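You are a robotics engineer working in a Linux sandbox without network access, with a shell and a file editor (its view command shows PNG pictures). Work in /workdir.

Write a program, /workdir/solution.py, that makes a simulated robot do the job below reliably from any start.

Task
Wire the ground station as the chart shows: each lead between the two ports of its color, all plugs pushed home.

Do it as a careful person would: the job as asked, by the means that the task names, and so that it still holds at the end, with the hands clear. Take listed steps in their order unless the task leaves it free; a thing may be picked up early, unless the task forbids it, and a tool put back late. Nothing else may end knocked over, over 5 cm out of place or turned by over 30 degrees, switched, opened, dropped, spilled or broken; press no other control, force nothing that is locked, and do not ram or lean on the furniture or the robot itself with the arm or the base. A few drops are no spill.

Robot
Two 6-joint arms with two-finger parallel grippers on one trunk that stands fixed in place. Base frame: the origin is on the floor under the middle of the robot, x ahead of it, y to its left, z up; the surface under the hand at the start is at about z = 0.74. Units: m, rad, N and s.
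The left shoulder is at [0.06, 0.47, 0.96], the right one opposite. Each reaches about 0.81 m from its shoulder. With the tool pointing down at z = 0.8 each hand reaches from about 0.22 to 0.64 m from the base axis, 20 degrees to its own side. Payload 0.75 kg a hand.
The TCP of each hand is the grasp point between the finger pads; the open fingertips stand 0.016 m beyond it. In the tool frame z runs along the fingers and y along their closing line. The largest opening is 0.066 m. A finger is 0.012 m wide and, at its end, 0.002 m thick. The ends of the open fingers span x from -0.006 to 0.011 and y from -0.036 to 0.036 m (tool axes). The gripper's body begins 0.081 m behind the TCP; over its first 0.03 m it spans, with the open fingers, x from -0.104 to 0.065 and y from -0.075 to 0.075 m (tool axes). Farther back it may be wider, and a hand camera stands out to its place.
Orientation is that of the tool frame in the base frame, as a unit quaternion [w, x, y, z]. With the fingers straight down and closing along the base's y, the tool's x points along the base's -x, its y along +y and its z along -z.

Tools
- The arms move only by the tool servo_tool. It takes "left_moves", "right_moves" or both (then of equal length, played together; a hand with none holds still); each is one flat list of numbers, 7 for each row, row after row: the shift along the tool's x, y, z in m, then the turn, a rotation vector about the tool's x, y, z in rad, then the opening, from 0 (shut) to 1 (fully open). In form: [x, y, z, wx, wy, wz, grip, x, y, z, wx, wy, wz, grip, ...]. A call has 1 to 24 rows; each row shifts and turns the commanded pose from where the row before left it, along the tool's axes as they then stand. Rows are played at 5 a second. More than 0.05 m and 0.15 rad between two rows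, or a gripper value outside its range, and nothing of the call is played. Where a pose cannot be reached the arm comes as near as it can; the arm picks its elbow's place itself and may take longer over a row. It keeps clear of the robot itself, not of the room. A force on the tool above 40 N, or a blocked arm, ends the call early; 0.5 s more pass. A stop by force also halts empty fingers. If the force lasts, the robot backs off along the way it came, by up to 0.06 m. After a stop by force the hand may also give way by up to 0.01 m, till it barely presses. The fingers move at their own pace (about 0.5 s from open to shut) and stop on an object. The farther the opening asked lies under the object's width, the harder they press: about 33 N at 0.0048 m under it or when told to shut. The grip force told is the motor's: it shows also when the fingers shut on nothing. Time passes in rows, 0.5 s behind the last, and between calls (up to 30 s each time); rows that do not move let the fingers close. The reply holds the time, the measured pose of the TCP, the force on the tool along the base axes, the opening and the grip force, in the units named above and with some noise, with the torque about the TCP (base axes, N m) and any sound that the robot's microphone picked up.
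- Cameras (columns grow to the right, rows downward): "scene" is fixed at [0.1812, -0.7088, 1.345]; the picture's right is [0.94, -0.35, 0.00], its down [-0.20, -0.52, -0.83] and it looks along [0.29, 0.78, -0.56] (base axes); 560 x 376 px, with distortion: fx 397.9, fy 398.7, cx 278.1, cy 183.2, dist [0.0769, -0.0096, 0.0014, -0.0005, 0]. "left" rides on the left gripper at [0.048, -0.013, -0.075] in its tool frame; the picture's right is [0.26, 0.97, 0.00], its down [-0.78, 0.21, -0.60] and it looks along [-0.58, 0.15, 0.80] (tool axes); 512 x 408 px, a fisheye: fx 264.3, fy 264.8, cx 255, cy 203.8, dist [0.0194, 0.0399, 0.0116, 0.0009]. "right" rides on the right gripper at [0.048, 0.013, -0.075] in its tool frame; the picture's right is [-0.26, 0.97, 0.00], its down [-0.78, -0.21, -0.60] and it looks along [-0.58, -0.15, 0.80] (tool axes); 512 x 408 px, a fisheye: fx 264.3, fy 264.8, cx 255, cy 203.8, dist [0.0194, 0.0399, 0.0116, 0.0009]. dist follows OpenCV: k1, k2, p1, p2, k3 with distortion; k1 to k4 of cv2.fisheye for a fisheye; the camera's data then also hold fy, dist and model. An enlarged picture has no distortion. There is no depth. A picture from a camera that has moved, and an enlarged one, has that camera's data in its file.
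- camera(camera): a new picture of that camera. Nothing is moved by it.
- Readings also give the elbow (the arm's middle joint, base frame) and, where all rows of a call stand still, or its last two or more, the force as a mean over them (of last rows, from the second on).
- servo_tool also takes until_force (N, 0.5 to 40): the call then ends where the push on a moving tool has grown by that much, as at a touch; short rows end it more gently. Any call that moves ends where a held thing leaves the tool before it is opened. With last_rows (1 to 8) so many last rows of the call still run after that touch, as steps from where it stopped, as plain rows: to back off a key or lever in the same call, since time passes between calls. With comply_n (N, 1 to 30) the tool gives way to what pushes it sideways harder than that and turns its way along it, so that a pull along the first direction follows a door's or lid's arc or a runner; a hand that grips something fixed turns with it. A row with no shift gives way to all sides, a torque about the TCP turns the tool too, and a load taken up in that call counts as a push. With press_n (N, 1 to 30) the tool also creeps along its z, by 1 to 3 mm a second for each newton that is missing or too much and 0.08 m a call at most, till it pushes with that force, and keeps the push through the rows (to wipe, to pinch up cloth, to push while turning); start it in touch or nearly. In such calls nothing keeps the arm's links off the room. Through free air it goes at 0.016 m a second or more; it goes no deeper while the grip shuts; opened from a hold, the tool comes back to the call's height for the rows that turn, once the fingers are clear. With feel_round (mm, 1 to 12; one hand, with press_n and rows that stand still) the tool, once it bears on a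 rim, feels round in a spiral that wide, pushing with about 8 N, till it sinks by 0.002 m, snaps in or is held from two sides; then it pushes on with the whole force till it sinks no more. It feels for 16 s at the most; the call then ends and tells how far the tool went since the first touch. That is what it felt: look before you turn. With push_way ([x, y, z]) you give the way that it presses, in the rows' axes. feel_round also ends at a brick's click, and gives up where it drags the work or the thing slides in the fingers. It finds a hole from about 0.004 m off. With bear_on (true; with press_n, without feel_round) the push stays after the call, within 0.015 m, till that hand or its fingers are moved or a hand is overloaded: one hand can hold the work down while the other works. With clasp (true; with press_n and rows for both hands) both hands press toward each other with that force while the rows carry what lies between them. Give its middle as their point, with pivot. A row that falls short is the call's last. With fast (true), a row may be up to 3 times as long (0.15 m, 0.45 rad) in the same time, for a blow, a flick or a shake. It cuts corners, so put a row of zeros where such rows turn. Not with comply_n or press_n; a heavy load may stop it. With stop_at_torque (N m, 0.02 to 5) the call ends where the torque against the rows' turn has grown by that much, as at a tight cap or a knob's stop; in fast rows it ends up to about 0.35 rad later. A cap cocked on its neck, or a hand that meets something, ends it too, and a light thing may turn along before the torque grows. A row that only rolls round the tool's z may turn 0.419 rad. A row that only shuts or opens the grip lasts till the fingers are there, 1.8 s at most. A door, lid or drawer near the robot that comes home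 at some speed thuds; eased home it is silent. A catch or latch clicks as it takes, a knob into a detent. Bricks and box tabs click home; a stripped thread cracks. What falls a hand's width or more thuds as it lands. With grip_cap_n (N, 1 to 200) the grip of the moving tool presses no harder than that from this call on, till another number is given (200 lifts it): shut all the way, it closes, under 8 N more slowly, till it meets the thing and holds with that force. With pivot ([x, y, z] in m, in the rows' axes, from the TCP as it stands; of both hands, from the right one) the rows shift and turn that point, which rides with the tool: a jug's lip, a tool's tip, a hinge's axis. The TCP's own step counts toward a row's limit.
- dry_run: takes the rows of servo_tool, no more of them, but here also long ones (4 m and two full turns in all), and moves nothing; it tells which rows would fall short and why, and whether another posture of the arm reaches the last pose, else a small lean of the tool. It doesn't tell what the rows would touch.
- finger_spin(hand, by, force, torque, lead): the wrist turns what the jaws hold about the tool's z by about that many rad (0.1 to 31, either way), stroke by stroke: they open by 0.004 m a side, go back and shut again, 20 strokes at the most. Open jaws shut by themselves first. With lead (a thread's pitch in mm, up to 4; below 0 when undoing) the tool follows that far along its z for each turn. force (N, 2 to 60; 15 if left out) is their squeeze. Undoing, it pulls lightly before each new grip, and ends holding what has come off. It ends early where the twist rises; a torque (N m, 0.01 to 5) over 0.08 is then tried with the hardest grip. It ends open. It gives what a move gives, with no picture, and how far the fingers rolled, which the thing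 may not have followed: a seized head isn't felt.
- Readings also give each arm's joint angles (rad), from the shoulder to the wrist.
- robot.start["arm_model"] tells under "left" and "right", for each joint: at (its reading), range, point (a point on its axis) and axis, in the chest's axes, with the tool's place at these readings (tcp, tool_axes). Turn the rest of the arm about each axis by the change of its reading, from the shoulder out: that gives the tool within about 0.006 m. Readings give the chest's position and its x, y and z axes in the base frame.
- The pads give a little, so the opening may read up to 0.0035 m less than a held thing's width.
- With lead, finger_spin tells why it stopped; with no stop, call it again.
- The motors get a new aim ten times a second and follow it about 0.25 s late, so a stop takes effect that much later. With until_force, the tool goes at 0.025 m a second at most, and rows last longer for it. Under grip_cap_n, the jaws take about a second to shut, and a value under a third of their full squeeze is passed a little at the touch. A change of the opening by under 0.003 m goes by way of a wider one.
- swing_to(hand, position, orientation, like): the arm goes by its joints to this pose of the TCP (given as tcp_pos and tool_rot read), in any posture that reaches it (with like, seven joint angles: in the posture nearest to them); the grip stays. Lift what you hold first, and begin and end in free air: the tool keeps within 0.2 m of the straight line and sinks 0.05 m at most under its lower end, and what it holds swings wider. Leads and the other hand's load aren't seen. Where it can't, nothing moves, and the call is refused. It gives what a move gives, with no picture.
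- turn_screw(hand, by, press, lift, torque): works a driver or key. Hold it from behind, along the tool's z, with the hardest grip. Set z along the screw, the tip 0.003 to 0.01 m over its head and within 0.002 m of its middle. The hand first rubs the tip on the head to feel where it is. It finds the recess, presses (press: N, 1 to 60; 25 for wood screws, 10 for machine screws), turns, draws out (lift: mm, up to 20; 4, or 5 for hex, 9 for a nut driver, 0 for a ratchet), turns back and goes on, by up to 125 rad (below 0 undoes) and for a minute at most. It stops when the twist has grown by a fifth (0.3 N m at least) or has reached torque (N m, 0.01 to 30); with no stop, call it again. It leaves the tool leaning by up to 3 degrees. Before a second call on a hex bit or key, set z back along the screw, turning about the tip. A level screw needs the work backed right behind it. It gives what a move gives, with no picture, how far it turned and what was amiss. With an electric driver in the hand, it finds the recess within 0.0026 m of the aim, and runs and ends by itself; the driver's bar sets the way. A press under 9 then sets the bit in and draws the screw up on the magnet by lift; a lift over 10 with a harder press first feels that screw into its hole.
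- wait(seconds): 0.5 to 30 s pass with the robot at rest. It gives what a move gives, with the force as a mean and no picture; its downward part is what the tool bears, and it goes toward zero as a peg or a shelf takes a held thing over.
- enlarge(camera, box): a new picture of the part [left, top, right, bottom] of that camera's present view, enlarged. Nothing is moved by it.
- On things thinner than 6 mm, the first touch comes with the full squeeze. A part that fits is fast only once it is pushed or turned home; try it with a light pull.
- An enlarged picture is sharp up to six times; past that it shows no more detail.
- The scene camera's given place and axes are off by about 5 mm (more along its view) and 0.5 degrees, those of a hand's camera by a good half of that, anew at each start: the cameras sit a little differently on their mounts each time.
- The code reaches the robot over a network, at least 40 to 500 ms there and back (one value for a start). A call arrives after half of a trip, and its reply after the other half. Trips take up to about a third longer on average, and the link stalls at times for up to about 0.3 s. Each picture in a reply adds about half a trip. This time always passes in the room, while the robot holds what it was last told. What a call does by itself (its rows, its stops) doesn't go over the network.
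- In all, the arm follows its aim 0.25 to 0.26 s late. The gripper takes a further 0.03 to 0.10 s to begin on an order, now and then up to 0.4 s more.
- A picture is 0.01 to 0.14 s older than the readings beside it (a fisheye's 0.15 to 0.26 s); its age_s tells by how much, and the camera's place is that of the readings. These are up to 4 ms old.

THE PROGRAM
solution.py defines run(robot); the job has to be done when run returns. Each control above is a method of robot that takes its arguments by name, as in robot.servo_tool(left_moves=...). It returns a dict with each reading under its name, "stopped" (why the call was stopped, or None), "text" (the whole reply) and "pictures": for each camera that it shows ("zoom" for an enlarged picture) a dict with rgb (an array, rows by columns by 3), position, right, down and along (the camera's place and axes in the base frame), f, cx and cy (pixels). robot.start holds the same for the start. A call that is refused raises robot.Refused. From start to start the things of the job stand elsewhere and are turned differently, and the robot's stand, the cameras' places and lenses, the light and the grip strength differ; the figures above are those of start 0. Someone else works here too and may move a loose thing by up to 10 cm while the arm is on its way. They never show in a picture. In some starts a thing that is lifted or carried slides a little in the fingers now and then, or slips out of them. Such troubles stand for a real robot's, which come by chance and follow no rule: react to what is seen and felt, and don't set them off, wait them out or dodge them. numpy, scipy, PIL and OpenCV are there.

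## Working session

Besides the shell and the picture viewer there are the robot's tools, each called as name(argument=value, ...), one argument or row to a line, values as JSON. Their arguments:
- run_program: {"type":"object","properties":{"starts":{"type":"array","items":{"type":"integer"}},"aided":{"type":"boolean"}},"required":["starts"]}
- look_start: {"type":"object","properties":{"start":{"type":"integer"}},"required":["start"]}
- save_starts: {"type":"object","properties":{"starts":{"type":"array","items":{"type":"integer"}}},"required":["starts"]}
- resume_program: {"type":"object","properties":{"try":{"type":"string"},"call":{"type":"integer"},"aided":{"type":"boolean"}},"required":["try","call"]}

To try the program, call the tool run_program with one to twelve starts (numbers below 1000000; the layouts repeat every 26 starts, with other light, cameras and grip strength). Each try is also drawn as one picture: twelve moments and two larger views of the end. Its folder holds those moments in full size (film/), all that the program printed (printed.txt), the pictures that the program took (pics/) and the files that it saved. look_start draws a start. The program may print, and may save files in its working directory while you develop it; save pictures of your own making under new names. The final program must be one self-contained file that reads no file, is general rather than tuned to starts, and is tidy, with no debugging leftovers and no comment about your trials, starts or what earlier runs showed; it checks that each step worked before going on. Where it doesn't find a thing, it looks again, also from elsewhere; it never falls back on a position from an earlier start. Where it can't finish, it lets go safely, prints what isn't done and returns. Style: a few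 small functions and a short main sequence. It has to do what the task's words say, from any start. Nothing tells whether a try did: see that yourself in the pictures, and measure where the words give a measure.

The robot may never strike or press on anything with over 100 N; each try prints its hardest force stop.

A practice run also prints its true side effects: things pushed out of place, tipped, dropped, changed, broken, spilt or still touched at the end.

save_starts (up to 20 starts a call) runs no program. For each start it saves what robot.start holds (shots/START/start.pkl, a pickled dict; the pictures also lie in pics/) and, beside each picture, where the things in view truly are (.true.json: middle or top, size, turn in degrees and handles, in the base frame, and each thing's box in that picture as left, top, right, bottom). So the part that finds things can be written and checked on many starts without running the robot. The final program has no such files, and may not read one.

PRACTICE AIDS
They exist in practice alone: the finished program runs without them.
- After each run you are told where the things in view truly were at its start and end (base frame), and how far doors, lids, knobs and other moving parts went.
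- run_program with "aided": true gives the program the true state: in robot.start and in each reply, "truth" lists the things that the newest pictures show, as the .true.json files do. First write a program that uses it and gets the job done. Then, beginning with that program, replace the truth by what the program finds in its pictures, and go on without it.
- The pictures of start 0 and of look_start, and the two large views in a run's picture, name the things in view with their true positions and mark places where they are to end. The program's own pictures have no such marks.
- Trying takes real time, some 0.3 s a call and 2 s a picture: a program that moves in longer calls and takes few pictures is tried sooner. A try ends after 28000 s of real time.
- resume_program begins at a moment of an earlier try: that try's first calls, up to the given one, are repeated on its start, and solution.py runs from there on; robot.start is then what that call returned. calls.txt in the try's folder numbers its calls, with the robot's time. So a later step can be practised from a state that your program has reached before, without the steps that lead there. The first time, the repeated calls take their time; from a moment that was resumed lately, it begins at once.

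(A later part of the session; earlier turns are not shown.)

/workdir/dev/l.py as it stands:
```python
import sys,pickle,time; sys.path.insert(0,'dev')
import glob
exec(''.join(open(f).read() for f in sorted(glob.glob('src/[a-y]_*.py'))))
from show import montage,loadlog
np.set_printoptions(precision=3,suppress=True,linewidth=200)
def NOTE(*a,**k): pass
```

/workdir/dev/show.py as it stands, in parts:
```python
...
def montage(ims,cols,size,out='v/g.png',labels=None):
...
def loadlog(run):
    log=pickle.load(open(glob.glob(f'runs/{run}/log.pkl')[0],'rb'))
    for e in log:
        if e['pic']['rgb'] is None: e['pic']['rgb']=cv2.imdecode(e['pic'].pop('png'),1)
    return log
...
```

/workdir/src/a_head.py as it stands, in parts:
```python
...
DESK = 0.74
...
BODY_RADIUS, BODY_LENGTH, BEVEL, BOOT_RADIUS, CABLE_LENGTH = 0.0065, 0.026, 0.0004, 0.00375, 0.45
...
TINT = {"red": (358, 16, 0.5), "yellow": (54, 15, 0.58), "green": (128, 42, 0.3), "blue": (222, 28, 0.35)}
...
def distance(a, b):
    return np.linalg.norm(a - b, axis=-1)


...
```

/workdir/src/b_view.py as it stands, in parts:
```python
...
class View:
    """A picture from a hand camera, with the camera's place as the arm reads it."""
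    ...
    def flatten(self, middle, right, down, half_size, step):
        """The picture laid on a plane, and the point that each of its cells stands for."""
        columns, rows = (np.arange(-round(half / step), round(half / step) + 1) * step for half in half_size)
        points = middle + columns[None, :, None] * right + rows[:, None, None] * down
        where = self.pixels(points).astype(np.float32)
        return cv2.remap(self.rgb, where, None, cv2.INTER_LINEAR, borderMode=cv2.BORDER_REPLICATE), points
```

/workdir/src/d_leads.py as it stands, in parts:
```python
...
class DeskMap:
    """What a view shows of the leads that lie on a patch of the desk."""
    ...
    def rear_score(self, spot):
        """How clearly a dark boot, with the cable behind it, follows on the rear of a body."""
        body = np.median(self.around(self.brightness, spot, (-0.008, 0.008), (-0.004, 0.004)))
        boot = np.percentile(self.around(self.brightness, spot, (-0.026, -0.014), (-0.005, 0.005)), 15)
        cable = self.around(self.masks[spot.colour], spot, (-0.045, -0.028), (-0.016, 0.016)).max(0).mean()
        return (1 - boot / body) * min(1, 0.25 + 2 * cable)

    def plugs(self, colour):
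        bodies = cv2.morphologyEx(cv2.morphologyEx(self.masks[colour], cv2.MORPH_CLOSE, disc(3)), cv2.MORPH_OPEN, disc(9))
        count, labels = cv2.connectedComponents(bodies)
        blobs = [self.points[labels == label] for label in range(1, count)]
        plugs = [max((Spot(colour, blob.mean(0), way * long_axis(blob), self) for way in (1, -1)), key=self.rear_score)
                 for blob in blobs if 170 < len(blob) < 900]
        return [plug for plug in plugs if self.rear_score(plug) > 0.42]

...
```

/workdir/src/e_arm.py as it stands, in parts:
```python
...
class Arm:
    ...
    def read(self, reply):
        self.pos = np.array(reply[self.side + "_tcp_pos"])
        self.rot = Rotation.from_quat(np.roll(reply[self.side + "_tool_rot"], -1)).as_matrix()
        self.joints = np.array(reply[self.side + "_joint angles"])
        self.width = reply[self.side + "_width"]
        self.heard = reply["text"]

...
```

View /workdir/v/g1.png

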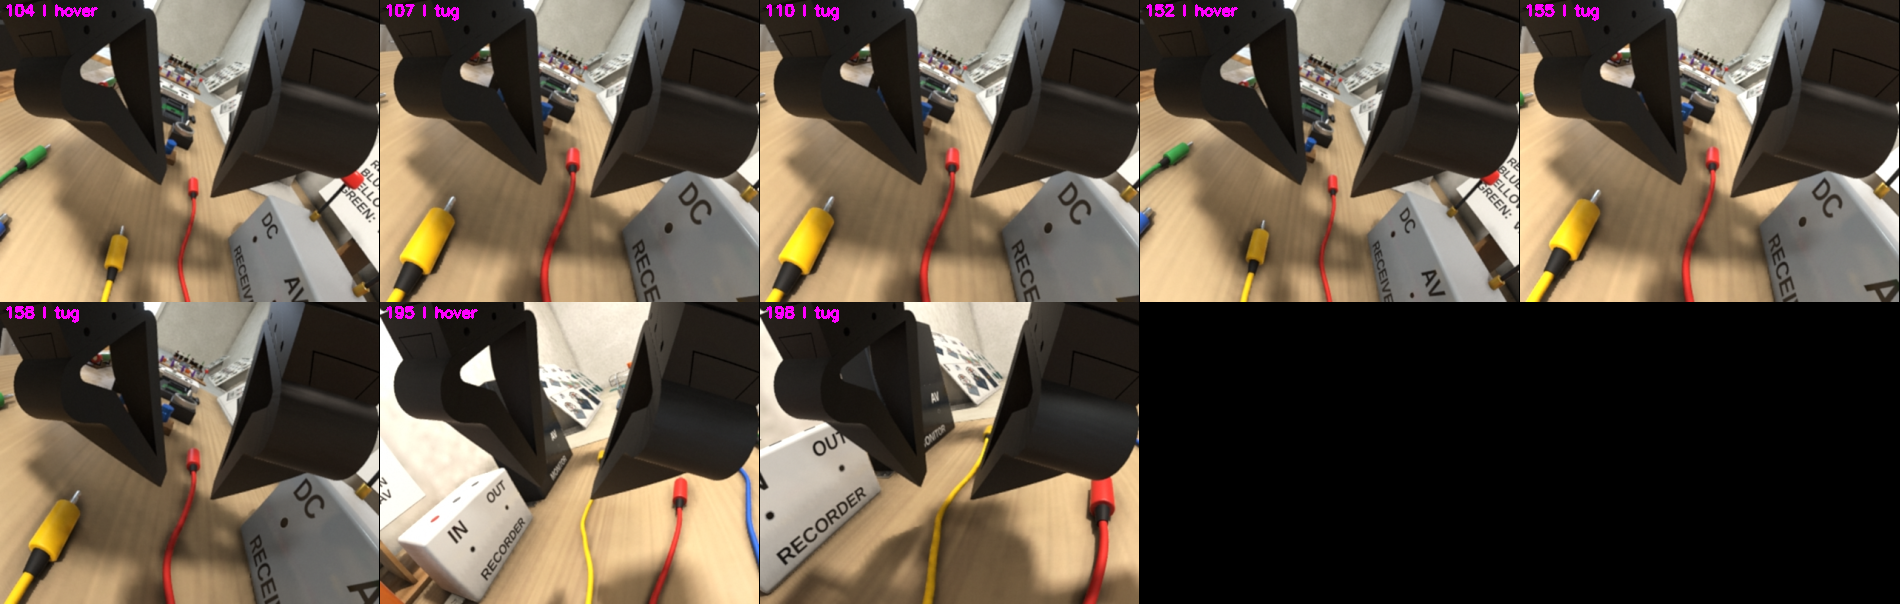

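View /workdir/v/g.png

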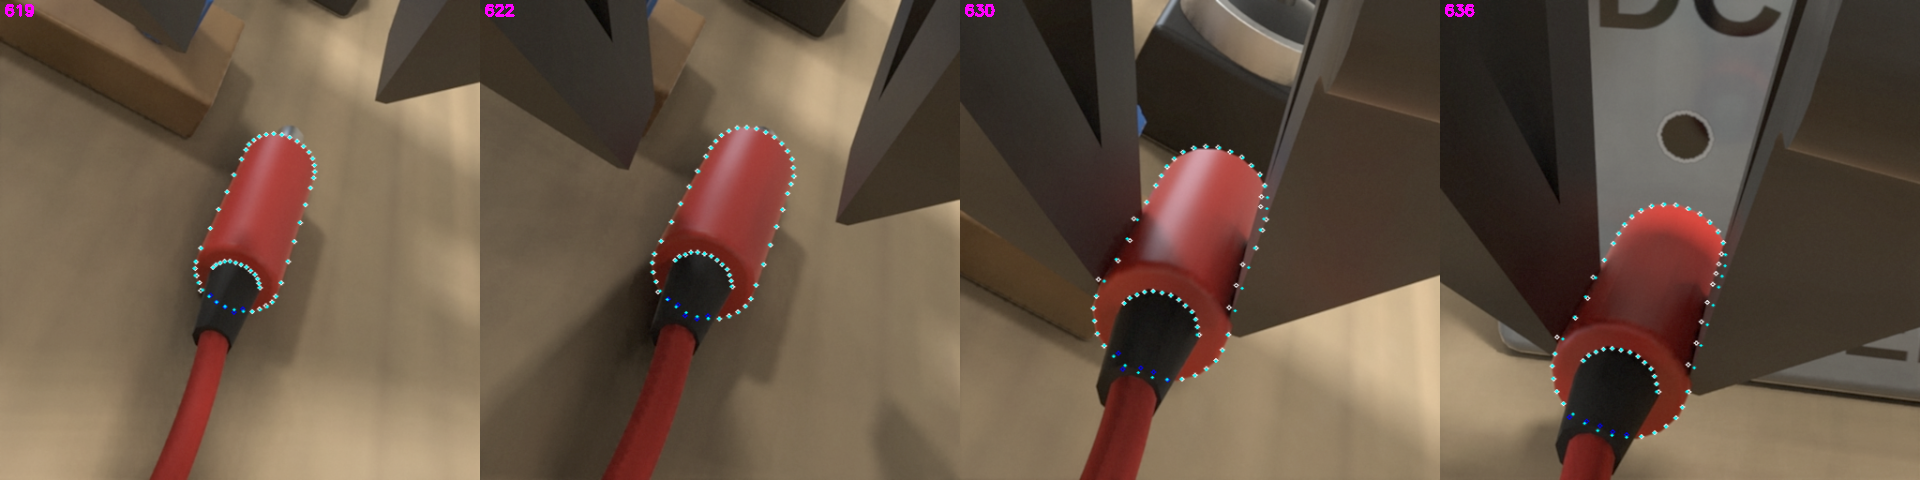

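```bash
cd /workdir; cat > dev/r2.py <<'E'
exec(open('dev/l.py').read())
ims=[]
for e in loadlog(sys.argv[1]):
    if e['tag']=='loose_plugs' and int(sys.argv[2])<=e['call']<=int(sys.argv[3]):
        v=View(e['pic'],e['balance'],e['shift']); d=DeskMap(v,np.array([0.36,e['pos'][1]]),(0.21,0.24))
        rgb,_=v.flatten(np.r_[0.36,e['pos'][1],DESK+BODY_RADIUS],X,Y,(0.21,0.24),0.001); im=(rgb*255).clip(0,255).astype(np.uint8).copy()
        for c in TINT:
            for p in d.plugs(c):
                print(e['call'],c,p.centre,p.axis,round(d.rear_score(p),2),distance(p.centre[:2],v.place[:2]).round(3))
                cv2.circle(im,tuple(int(q) for q in ((p.centre-d.points[0,0])[:2]/0.001)),22,(255,0,255),1)
        ims.append(im[::-1])
montage(ims,3,560)
E
python3 dev/r2.py 016_start13 580 605; cp v/g.png v/g1.png; python3 dev/show.py 5 380 016_start0 30 80 measure
```

```text
583 red [0.542 0.242 0.747] [0.999 0.045 0.   ] 0.74 0.3
583 yellow [0.544 0.177 0.747] [ 0.999 -0.041 -0.   ] 0.81 0.3
583 yellow [0.506 0.175 0.746] [-1. -0. -0.] 0.78 0.262
586 red [0.541 0.238 0.747] [ 0.998  0.061 -0.   ] 0.77 0.253
586 yellow [0.543 0.172 0.747] [ 1.    -0.009 -0.   ] 0.81 0.258
589 yellow [0.545 0.199 0.747] [ 0.995  0.102 -0.   ] 0.84 0.333
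589 blue [0.547 0.024 0.747] [ 1.     0.018 -0.   ] 0.76 0.289
595 green [ 0.555 -0.321  0.747] [ 1.    0.01 -0.  ] 0.76 0.316
595 blue [ 0.555 -0.253  0.747] [ 0.999 -0.037 -0.   ] 0.83 0.315
598 green [ 0.553 -0.32   0.747] [ 1.     0.014 -0.   ] 0.74 0.27
598 blue [ 0.553 -0.251  0.747] [ 0.999 -0.043 -0.   ] 0.79 0.274
601 yellow [ 0.553 -0.083  0.747] [ 1.  0. -0.] 0.82 0.299
601 green [ 0.553 -0.15   0.747] [ 0.998 -0.059 -0.   ] 0.75 0.3
601 blue [ 0.555 -0.275  0.747] [ 0.999 -0.049 -0.   ] 0.79 0.341
```

View /workdir/v/g1.png

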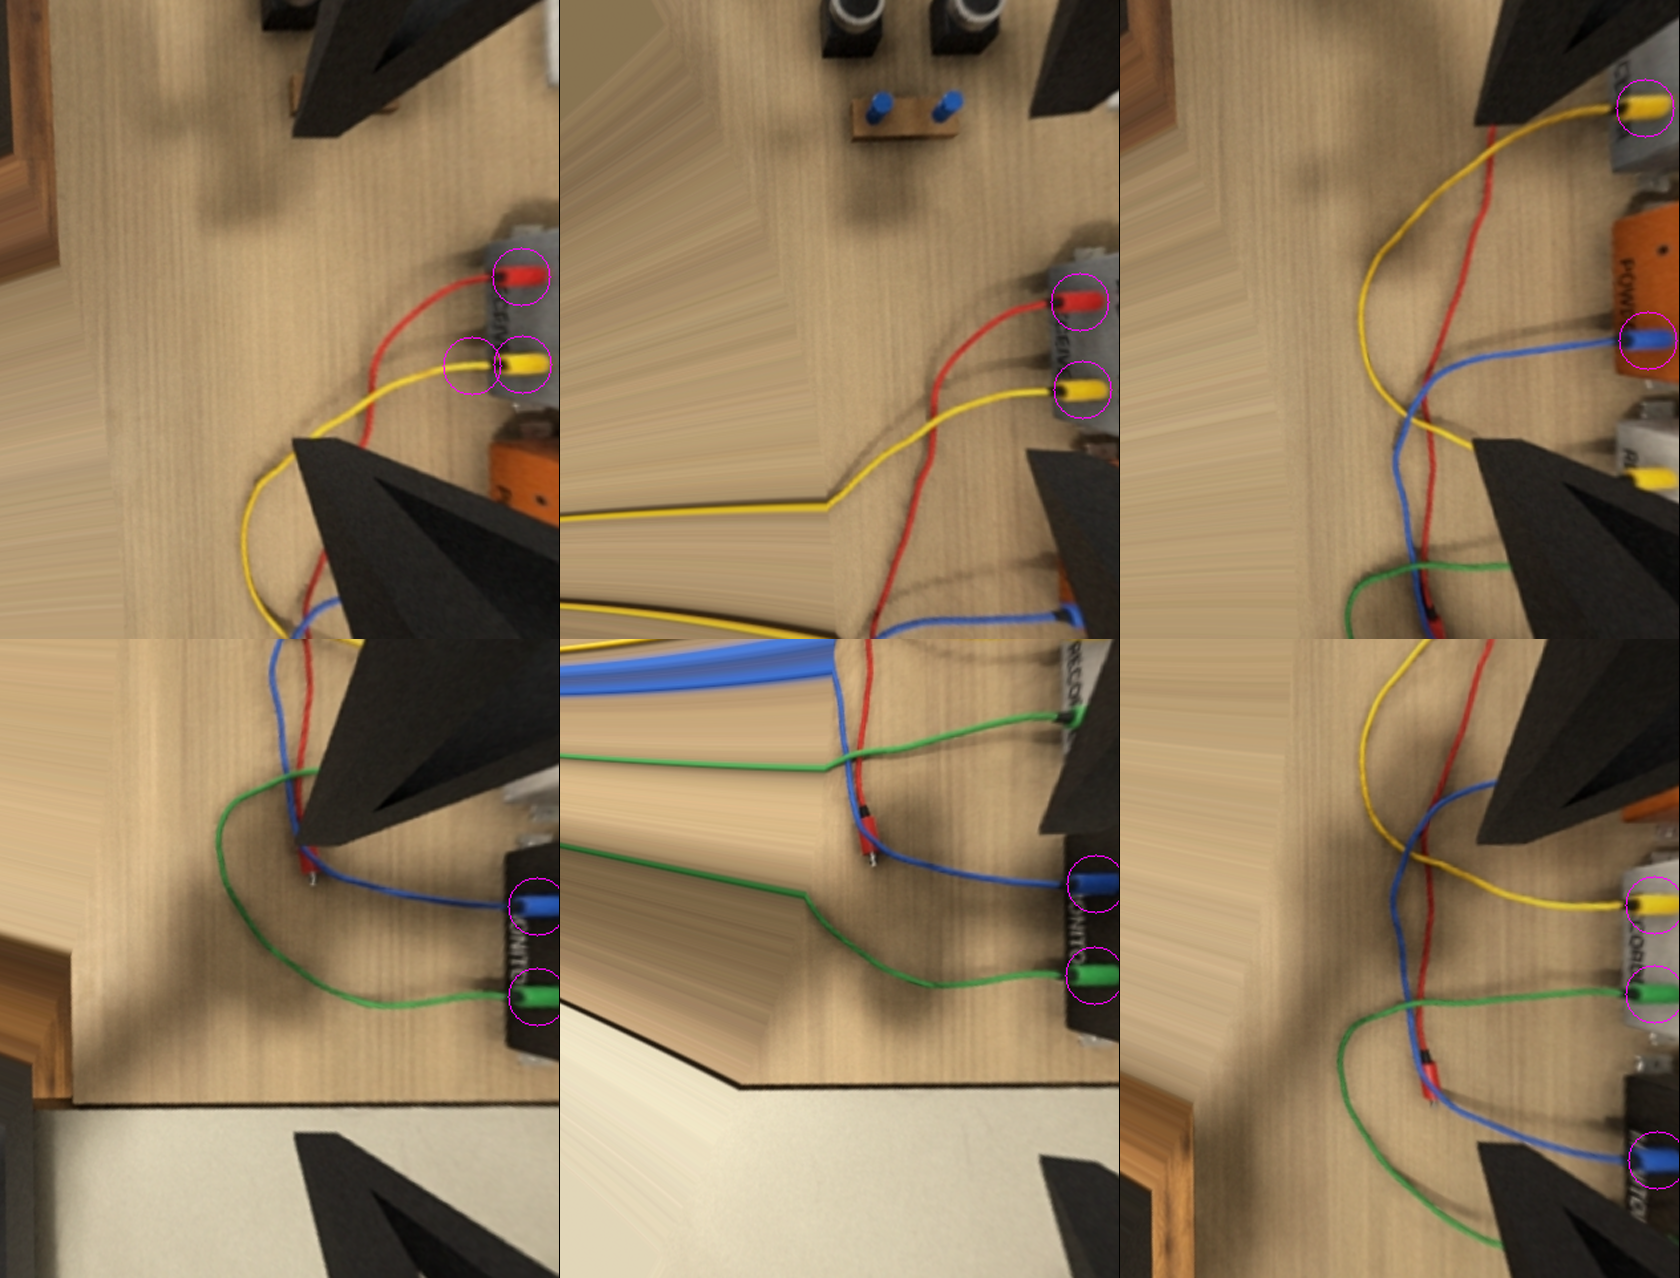

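View /workdir/v/g.png

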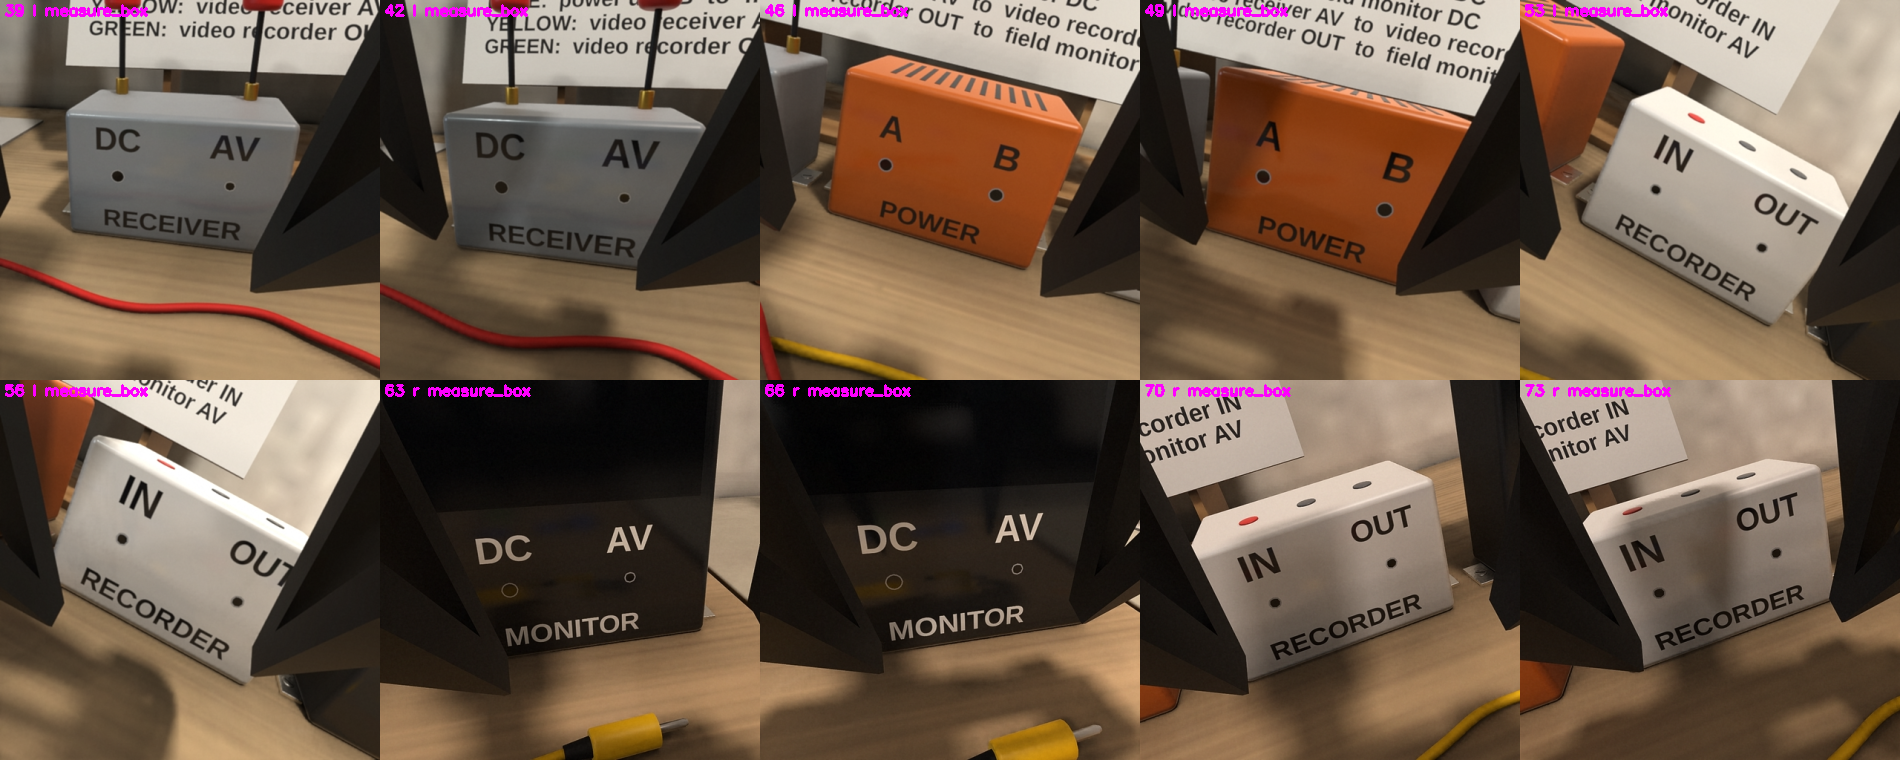

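```bash
cd /workdir && wc -l src/*.py && cat src/a_head.py src/b_view.py
```

```text
   78 src/a_head.py
   32 src/b_view.py
   90 src/c_face.py
  134 src/d_leads.py
  141 src/e_arm.py
  340 src/f_work.py
   51 src/z_hook.py
  866 total
"""Wires the ground station: finds the boxes by their lettering, then plugs in the leads, one plug at a time."""
from dataclasses import dataclass, field

import cv2
import numpy as np
from scipy.optimize import least_squares
from scipy.spatial.transform import Rotation

# The chart: for each box, its ports from left to right with the colour of their lead.
CHART = {
    "RECEIVER": (("DC", "red"), ("AV", "yellow")),
    "POWER": (("A", "red"), ("B", "blue")),
    "RECORDER": (("IN", "yellow"), ("OUT", "green")),
    "MONITOR": (("DC", "blue"), ("AV", "green")),
}

# Sizes of the things, in m.
DESK = 0.74
PORT_HEIGHT, PORT_SPACING, LABEL_RISE, NAME_DROP = 0.04, 0.06, 0.0207, 0.0263
WORD_SIZE = {
    "DC": (0.0248, 0.0127), "AV": (0.0233, 0.0127), "A": (0.0122, 0.0127), "B": (0.0114, 0.0127),
    "IN": (0.0165, 0.0127), "OUT": (0.031, 0.011), "RECEIVER": (0.076, 0.0108), "POWER": (0.056, 0.0108),
    "RECORDER": (0.081, 0.0103), "MONITOR": (0.0715, 0.0108),
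}
BODY_RADIUS, BODY_LENGTH, BEVEL, BOOT_RADIUS, CABLE_LENGTH = 0.0065, 0.026, 0.0004, 0.00375, 0.45
PIN_LENGTH = {"red": 0.01, "blue": 0.01, "yellow": 0.014, "green": 0.014}
HOLE_RADIUS = {"red": 0.00325, "blue": 0.00325, "yellow": 0.00225, "green": 0.00225}

# The leads' colours (hue and its spread in degrees, least saturation), once the desk is balanced to WOOD.
TINT = {"red": (358, 16, 0.5), "yellow": (54, 15, 0.58), "green": (128, 42, 0.3), "blue": (222, 28, 0.35)}
WOOD = np.array([1.2, 1.0, 0.73])
# The mix of the logarithms of red, green and blue that sets each colour off from the desk and the boxes.
CHROMA = {"red": (1, -1.7, 0.7), "yellow": (-0.4, 1.2, -0.8), "green": (-0.7, 1, -0.3), "blue": (-0.4, -0.4, 0.8)}

# The hand holds a plug with its fingers pitched forward. In tool axes: where the plug points, what is up for it,
# where its body's middle lies, and the hand's outermost corners.
PITCH = 30.0
FORWARD = np.array([-np.cos(np.radians(PITCH)), 0, np.sin(np.radians(PITCH))])
UP = np.array([-FORWARD[2], 0, FORWARD[0]])
HELD = 0.007 * FORWARD - 0.0115 * UP
CORNERS = np.array([(x, side * y, z) for side in (1, -1) for x, y, z in (
    (-0.006, 0.015, 0.016), (0, 0.05, -0.04), (-0.025, 0.075, -0.081), (0.025, 0.075, -0.081),
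    (-0.104, 0.03, -0.1), (0.065, 0.03, -0.07))])
FINGERTIP = np.array([0.0085, 0.033, 0.016])
WIDE, NARROW = 0.066, 0.026
CARRY_HEIGHT = DESK + 0.08

X, Y, Z = np.eye(3)


class Trouble(Exception):
    """A step did not work."""


def turn(vector):
    return Rotation.from_rotvec(vector).as_matrix()


def turn_between(start, end):
    return Rotation.from_matrix(end @ start.T).as_rotvec()


def unit(vector):
    return vector / np.linalg.norm(vector)


def distance(a, b):
    return np.linalg.norm(a - b, axis=-1)


def attitude(heading, roll, pitch=PITCH):
    """The tool's axes for a heading from +x, a roll about that heading and a forward pitch, in degrees."""
    return Rotation.from_euler("ZXY", [heading, roll, -pitch], degrees=True).as_matrix() @ np.diag([-1.0, 1, -1])


def angles_of(rot):
    return Rotation.from_matrix(rot @ np.diag([-1.0, 1, -1])).as_euler("ZXY", degrees=True) * (1, 1, -1)


# ---------------------------------------------------------------- pictures

class View:
    """A picture from a hand camera, with the camera's place as the arm reads it."""

    def __init__(self, picture, balance=1.0, shift=0.0):
        self.rgb = np.float32(picture["rgb"] * balance / 255)
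        self.place = np.array(picture["position"], float) + shift
        self.axes = np.array([picture[name] for name in ("right", "down", "along")], float)
        self.focal = np.array([picture["f"], picture.get("fy", picture["f"])])
        self.centre = np.array([picture["cx"], picture["cy"]])
        self.fisheye = picture["dist"] if picture.get("model") == "fisheye" else None

    def pixels(self, points):
        """Where points of the base frame show in the picture."""
        local = (points - self.place) @ self.axes.T
        across, depth = local[..., :2], local[..., 2:]
        if self.fisheye is None:
            return across / np.maximum(depth, 1e-4) * self.focal + self.centre
        radius = np.linalg.norm(across, axis=-1, keepdims=True) + 1e-12
        angle = np.arctan2(radius, depth)
        bent = angle * np.polyval([*self.fisheye[::-1], 1], angle ** 2)
        return across / radius * bent * self.focal + self.centre

    def flatten(self, middle, right, down, half_size, step):
        """The picture laid on a plane, and the point that each of its cells stands for."""
        columns, rows = (np.arange(-round(half / step), round(half / step) + 1) * step for half in half_size)
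        points = middle + columns[None, :, None] * right + rows[:, None, None] * down
        where = self.pixels(points).astype(np.float32)
        return cv2.remap(self.rgb, where, None, cv2.INTER_LINEAR, borderMode=cv2.BORDER_REPLICATE), points
```

```bash
cd /workdir && cat src/c_face.py src/d_leads.py
```

```text
# ---------------------------------------------------------------- the boxes

def face_marks(box):
    """The marks on a box's front as (word or hole radius, offset to the right, offset down)."""
    marks = [(box, 0.0, NAME_DROP)]
    for (label, colour), right in zip(CHART[box], (-PORT_SPACING / 2, PORT_SPACING / 2)):
        marks += [(label, right, -LABEL_RISE), (HOLE_RADIUS[colour], right, 0.0)]
    return marks


def mark_pattern(box, mark, step):
    """How bright a mark is against the face around it, on a grid of the given step."""
    fine = 0.0001
    if isinstance(mark, str):
        ink = cv2.putText(np.zeros((200, 1000), np.uint8), mark, (30, 150), cv2.FONT_HERSHEY_SIMPLEX, 5, 1, 22)
        left, top, width, height = cv2.boundingRect(ink)
        size = np.rint(np.divide(WORD_SIZE[mark], fine)).astype(int)
        pattern = cv2.resize(ink[top:top + height, left:left + width].astype(np.float32), size)
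        pattern *= 1 if box == "MONITOR" else -1
    else:
        cells = np.arange(-round(mark / fine) - 6, round(mark / fine) + 7) * fine
        radius = np.hypot(*np.meshgrid(cells, cells))
        rim, hole = (radius > mark) & (radius < mark + 0.0006), radius <= mark
        pattern = np.float32(rim if box == "MONITOR" else 0.3 * rim - hole)
    pattern = cv2.GaussianBlur(np.pad(pattern, 20), (0, 0), 0.4 * step / fine)
    size = np.array(pattern.shape[::-1])
    cells = 2 * (size * fine / step // 2).astype(int) + 1
    shift = (cells - 1) / 2 - (size - 1) / 2 * fine / step
    return cv2.warpAffine(pattern, np.c_[np.eye(2) * fine / step, shift], cells)


def face_pattern(box, step):
    pattern = np.zeros((2 * round(0.036 / step) + 1, 2 * round(0.049 / step) + 1), np.float32)
    for mark, right, down in face_marks(box):
        part = mark_pattern(box, mark, step)
        shift = (np.subtract(pattern.shape, part.shape) / 2)[::-1] + np.divide((right, down), step)
        pattern += cv2.warpAffine(part, np.c_[np.eye(2), shift], pattern.shape[::-1])
    return pattern


def relief(brightness, fine, coarse):
    """The details of a picture between two sizes, in cells."""
    return cv2.GaussianBlur(brightness, (0, 0), fine) - cv2.GaussianBlur(brightness, (0, 0), coarse)


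def best_match(brightness, points, pattern):
    """The score and the middle point of the place that looks most like the pattern."""
    scores = cv2.matchTemplate(brightness, pattern, cv2.TM_CCOEFF_NORMED)
    _, score, _, (column, row) = cv2.minMaxLoc(scores)
    return score, points[row + len(pattern) // 2, column + pattern.shape[1] // 2]


def spot_faces(view, nearest=0.14):
    """For each box, the score and the rough middle of the best match of its front in the view."""
    step, found = 0.001, {box: (0.0, None) for box in CHART}
    patterns = {box: relief(face_pattern(box, step), 1, 4) for box in CHART}
    for ahead in np.geomspace(nearest, 2.7 * nearest, 26):
        for lean in (-0.07, 0, 0.07):
            middle = np.array([view.place[0] + ahead, view.place[1], DESK + PORT_HEIGHT])
            flat, points = view.flatten(middle, turn(lean * X) @ -Y, turn(lean * X) @ -Z, (0.14, 0.07), step)
            details = relief(flat.max(2), 1, 4)
            for box, pattern in patterns.items():
                found[box] = max(found[box], best_match(details, points, pattern), key=lambda match: match[0])
    return found


def find_mark(view, box, mark, expected, skew, reach):
    """The score and the place of one mark, sought on the face within reach of where it is expected."""
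    step = 0.0002
    pattern = mark_pattern(box, mark, step)
    flat, points = view.flatten(expected, skew @ -Y, skew @ -Z, np.array(pattern.shape[::-1]) * step / 2 + reach, step)
    return best_match(cv2.GaussianBlur(flat.max(2), (0, 0), 1), points, pattern)


def fit_face(view, box, middle):
    """The worst mark's score and the pose of a box's front as this view has it: its middle and its skew."""
    marks = face_marks(box)
    offsets = np.array([(0, -right, -down) for _, right, down in marks])
    pose = np.r_[middle, 0, 0, 0]

    def places(pose):
        return pose[:3] + offsets @ turn(pose[3:]).T

    for reach in (0.007, 0.004, 0.002):
        scores, seen = zip(*(find_mark(view, box, mark, place, turn(pose[3:]), reach)
                             for (mark, _, _), place in zip(marks, places(pose))))
        seen = view.pixels(np.array(seen))
        pose = least_squares(lambda p: np.r_[(view.pixels(places(p)) - seen).ravel(), 5 * p[3:]], pose, loss="soft_l1").x
    return min(scores), pose[:3], turn(pose[3:])

# ---------------------------------------------------------------- the leads

@dataclass
class Spot:
    """A place to take hold of a lead: a plug's body, with the way that it points, or a bit of cable."""
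    colour: str
    centre: np.ndarray
    axis: np.ndarray
    seen_in: object = None


def colour_mask(rgb, colour):
    hue, saturation, value = cv2.split(cv2.cvtColor(rgb, cv2.COLOR_RGB2HSV))
    middle, spread, least = TINT[colour]
    return np.uint8((np.abs((hue - middle + 180) % 360 - 180) < spread) & (saturation > least) & (value > 0.12))


def white_balance(view):
    """The gains that give the desk, which fills the near side of the view, the colour WOOD."""
    near = view.rgb[:len(view.rgb) // 3].reshape(-1, 3)
    wood = near[(near[:, 0] > 0.3) & (near[:, 0] < 0.98) & (near[:, 0] > 1.2 * near[:, 2])]
    return WOOD / np.median(wood / wood[:, 1:2], axis=0) if len(wood) > 500 else 1.0


def disc(diameter):
    return cv2.getStructuringElement(cv2.MORPH_ELLIPSE, (diameter, diameter))


def long_axis(points):
    return np.linalg.svd(points - points.mean(0), full_matrices=False)[2][0]


class DeskMap:
    """What a view shows of the leads that lie on a patch of the desk."""
    STEP = 0.001

    def __init__(self, view, middle, half_size):
        self.view = view
        rgb, self.points = view.flatten(np.r_[middle[:2], DESK + BODY_RADIUS], X, Y, half_size, self.STEP)
        where = view.pixels(self.points)
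        inside = ((where > 0) & (where < np.array(view.rgb.shape[1::-1]) - 1)).all(2)
        self.masks = {colour: colour_mask(rgb, colour) & inside for colour in TINT}
        self.brightness = rgb.max(2)

    def around(self, layer, spot, along, across):
        """The cells of a layer within a rectangle that is given in a spot's own axes."""
        u, v = np.meshgrid(np.arange(*along, self.STEP), np.arange(*across, self.STEP))
        places = spot.centre + u[..., None] * spot.axis + v[..., None] * np.cross(Z, spot.axis)
        cells = np.float32((places - self.points[0, 0])[..., :2] / self.STEP)
        return cv2.remap(np.float32(layer), cells, None, cv2.INTER_LINEAR, borderMode=cv2.BORDER_REPLICATE)

    def crowded(self, spot):
        """Whether another lead lies where the fingers would come down."""
        others = sum(mask for colour, mask in self.masks.items() if colour != spot.colour)
        return self.around(others, spot, (-0.018, 0.012), (-0.018, 0.018)).mean() > 0.03

    def rear_score(self, spot):
        """How clearly a dark boot, with the cable behind it, follows on the rear of a body."""
        body = np.median(self.around(self.brightness, spot, (-0.008, 0.008), (-0.004, 0.004)))
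        boot = np.percentile(self.around(self.brightness, spot, (-0.026, -0.014), (-0.005, 0.005)), 15)
        cable = self.around(self.masks[spot.colour], spot, (-0.045, -0.028), (-0.016, 0.016)).max(0).mean()
        return (1 - boot / body) * min(1, 0.25 + 2 * cable)

    def plugs(self, colour):
        bodies = cv2.morphologyEx(cv2.morphologyEx(self.masks[colour], cv2.MORPH_CLOSE, disc(3)), cv2.MORPH_OPEN, disc(9))
        count, labels = cv2.connectedComponents(bodies)
        blobs = [self.points[labels == label] for label in range(1, count)]
        plugs = [max((Spot(colour, blob.mean(0), way * long_axis(blob), self) for way in (1, -1)), key=self.rear_score)
                 for blob in blobs if 170 < len(blob) < 900]
        return [plug for plug in plugs if self.rear_score(plug) > 0.42]

    def cable(self, colour, near):
        """Bits of a lead's cable, those nearest to a point first."""
        mask = self.masks[colour]
        thick = cv2.dilate(cv2.morphologyEx(mask, cv2.MORPH_OPEN, disc(9)), disc(25))
        points = self.points[mask > thick]
        for point in points[np.argsort(distance(points, near))][::12]:
            bit = points[distance(points, point) < 0.012]
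            if len(bit) > 40 and distance(bit.mean(0), point) < 0.004:
                yield Spot(colour, bit.mean(0), long_axis(bit), self)


def body_edges(plug, eye):
    """Points on the edges of a plug's colour as seen from the eye, and at each the way out of that colour."""
    side = unit(np.cross(plug.axis, eye - plug.centre))
    angles, half = np.linspace(0, np.pi, 15)[:, None], plug.axis * (BODY_LENGTH / 2 - BEVEL)
    arc = np.cos(angles) * side + np.sin(angles) * np.cross(side, plug.axis)
    flank, sides = np.linspace(-0.8, 0.8, 6)[:, None] * half, np.tile(side, (6, 1))
    ways = np.r_[arc, -arc, sides, -sides]
    body = np.r_[np.tile(half, (15, 1)), np.tile(-half, (15, 1)), flank, flank] + 0.99 * BODY_RADIUS * ways
    boot = BOOT_RADIUS * arc[1:-1] - plug.axis * BODY_LENGTH / 2
    return plug.centre + np.r_[body, boot], np.r_[ways, -arc[1:-1]]


def fit_body(view, guess):
    """The plug whose edges fit the picture best near a guess; None if there is none."""
    millimetre = view.focal[0] * 0.001 / distance(guess.centre, view.place)
    tint = np.log(view.rgb + 0.04) @ np.float32(CHROMA[guess.colour])
    side = unit(np.cross(Z, guess.axis))

    def changed(change):
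        twist = turn(change[3] * side + change[4] * np.cross(guess.axis, side))
        return Spot(guess.colour, guess.centre + change[:3], twist @ guess.axis)

    def contrast(points, ways, width):
        smooth = cv2.GaussianBlur(tint, (0, 0), 600 * width * millimetre)
        inner, outer = (cv2.remap(smooth, np.float32(view.pixels(points + sign * width * ways)), None, cv2.INTER_LINEAR)
                        for sign in (-1, 1))
        return inner - outer

    points, ways = body_edges(guess, view.place)
    steps = np.arange(-0.014, 0.0141, 0.001)
    shifts = np.array([a * view.axes[0] + b * view.axes[1] for a in steps for b in steps])
    scores = np.clip(contrast(points + shifts[:, None], ways, 0.001), -0.2, 0.5).sum(1)
    change = np.r_[shifts[scores.argmax()], 0, 0]
    for reach in (0.003, 0.002, 0.0012, 0.0006):
        points, ways = body_edges(changed(change), view.place)
        tried = points + np.linspace(-reach, reach, 41)[:, None, None] * ways
        strength = contrast(tried, ways, max(reach / 6, 0.0002))
        edges, weights = view.pixels(tried[strength.argmax(0), range(len(points))]), np.clip(strength.max(0) / 0.25, 0, 1)
        outward = view.pixels(points + 0.001 * ways) - view.pixels(points)
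        outward /= np.linalg.norm(outward, axis=1, keepdims=True) * millimetre

        def gaps(change):
            return ((view.pixels(body_edges(changed(change), view.place)[0]) - edges) * outward).sum(1)

        change += least_squares(lambda step: np.r_[weights * gaps(change + step), (change + step) * (30, 30, 30, 1, 1)],
                                np.zeros(5), loss="cauchy", f_scale=250 * reach, x_scale=(0.01, 0.01, 0.01, 0.5, 0.5)).x
    QUALITY[:] = [np.mean((weights > 0.5) & (np.abs(gaps(change)) < 0.35)), edges, weights]
    return changed(change) if np.mean((weights > 0.5) & (np.abs(gaps(change)) < 0.35)) > 0.5 else None


QUALITY = []
```

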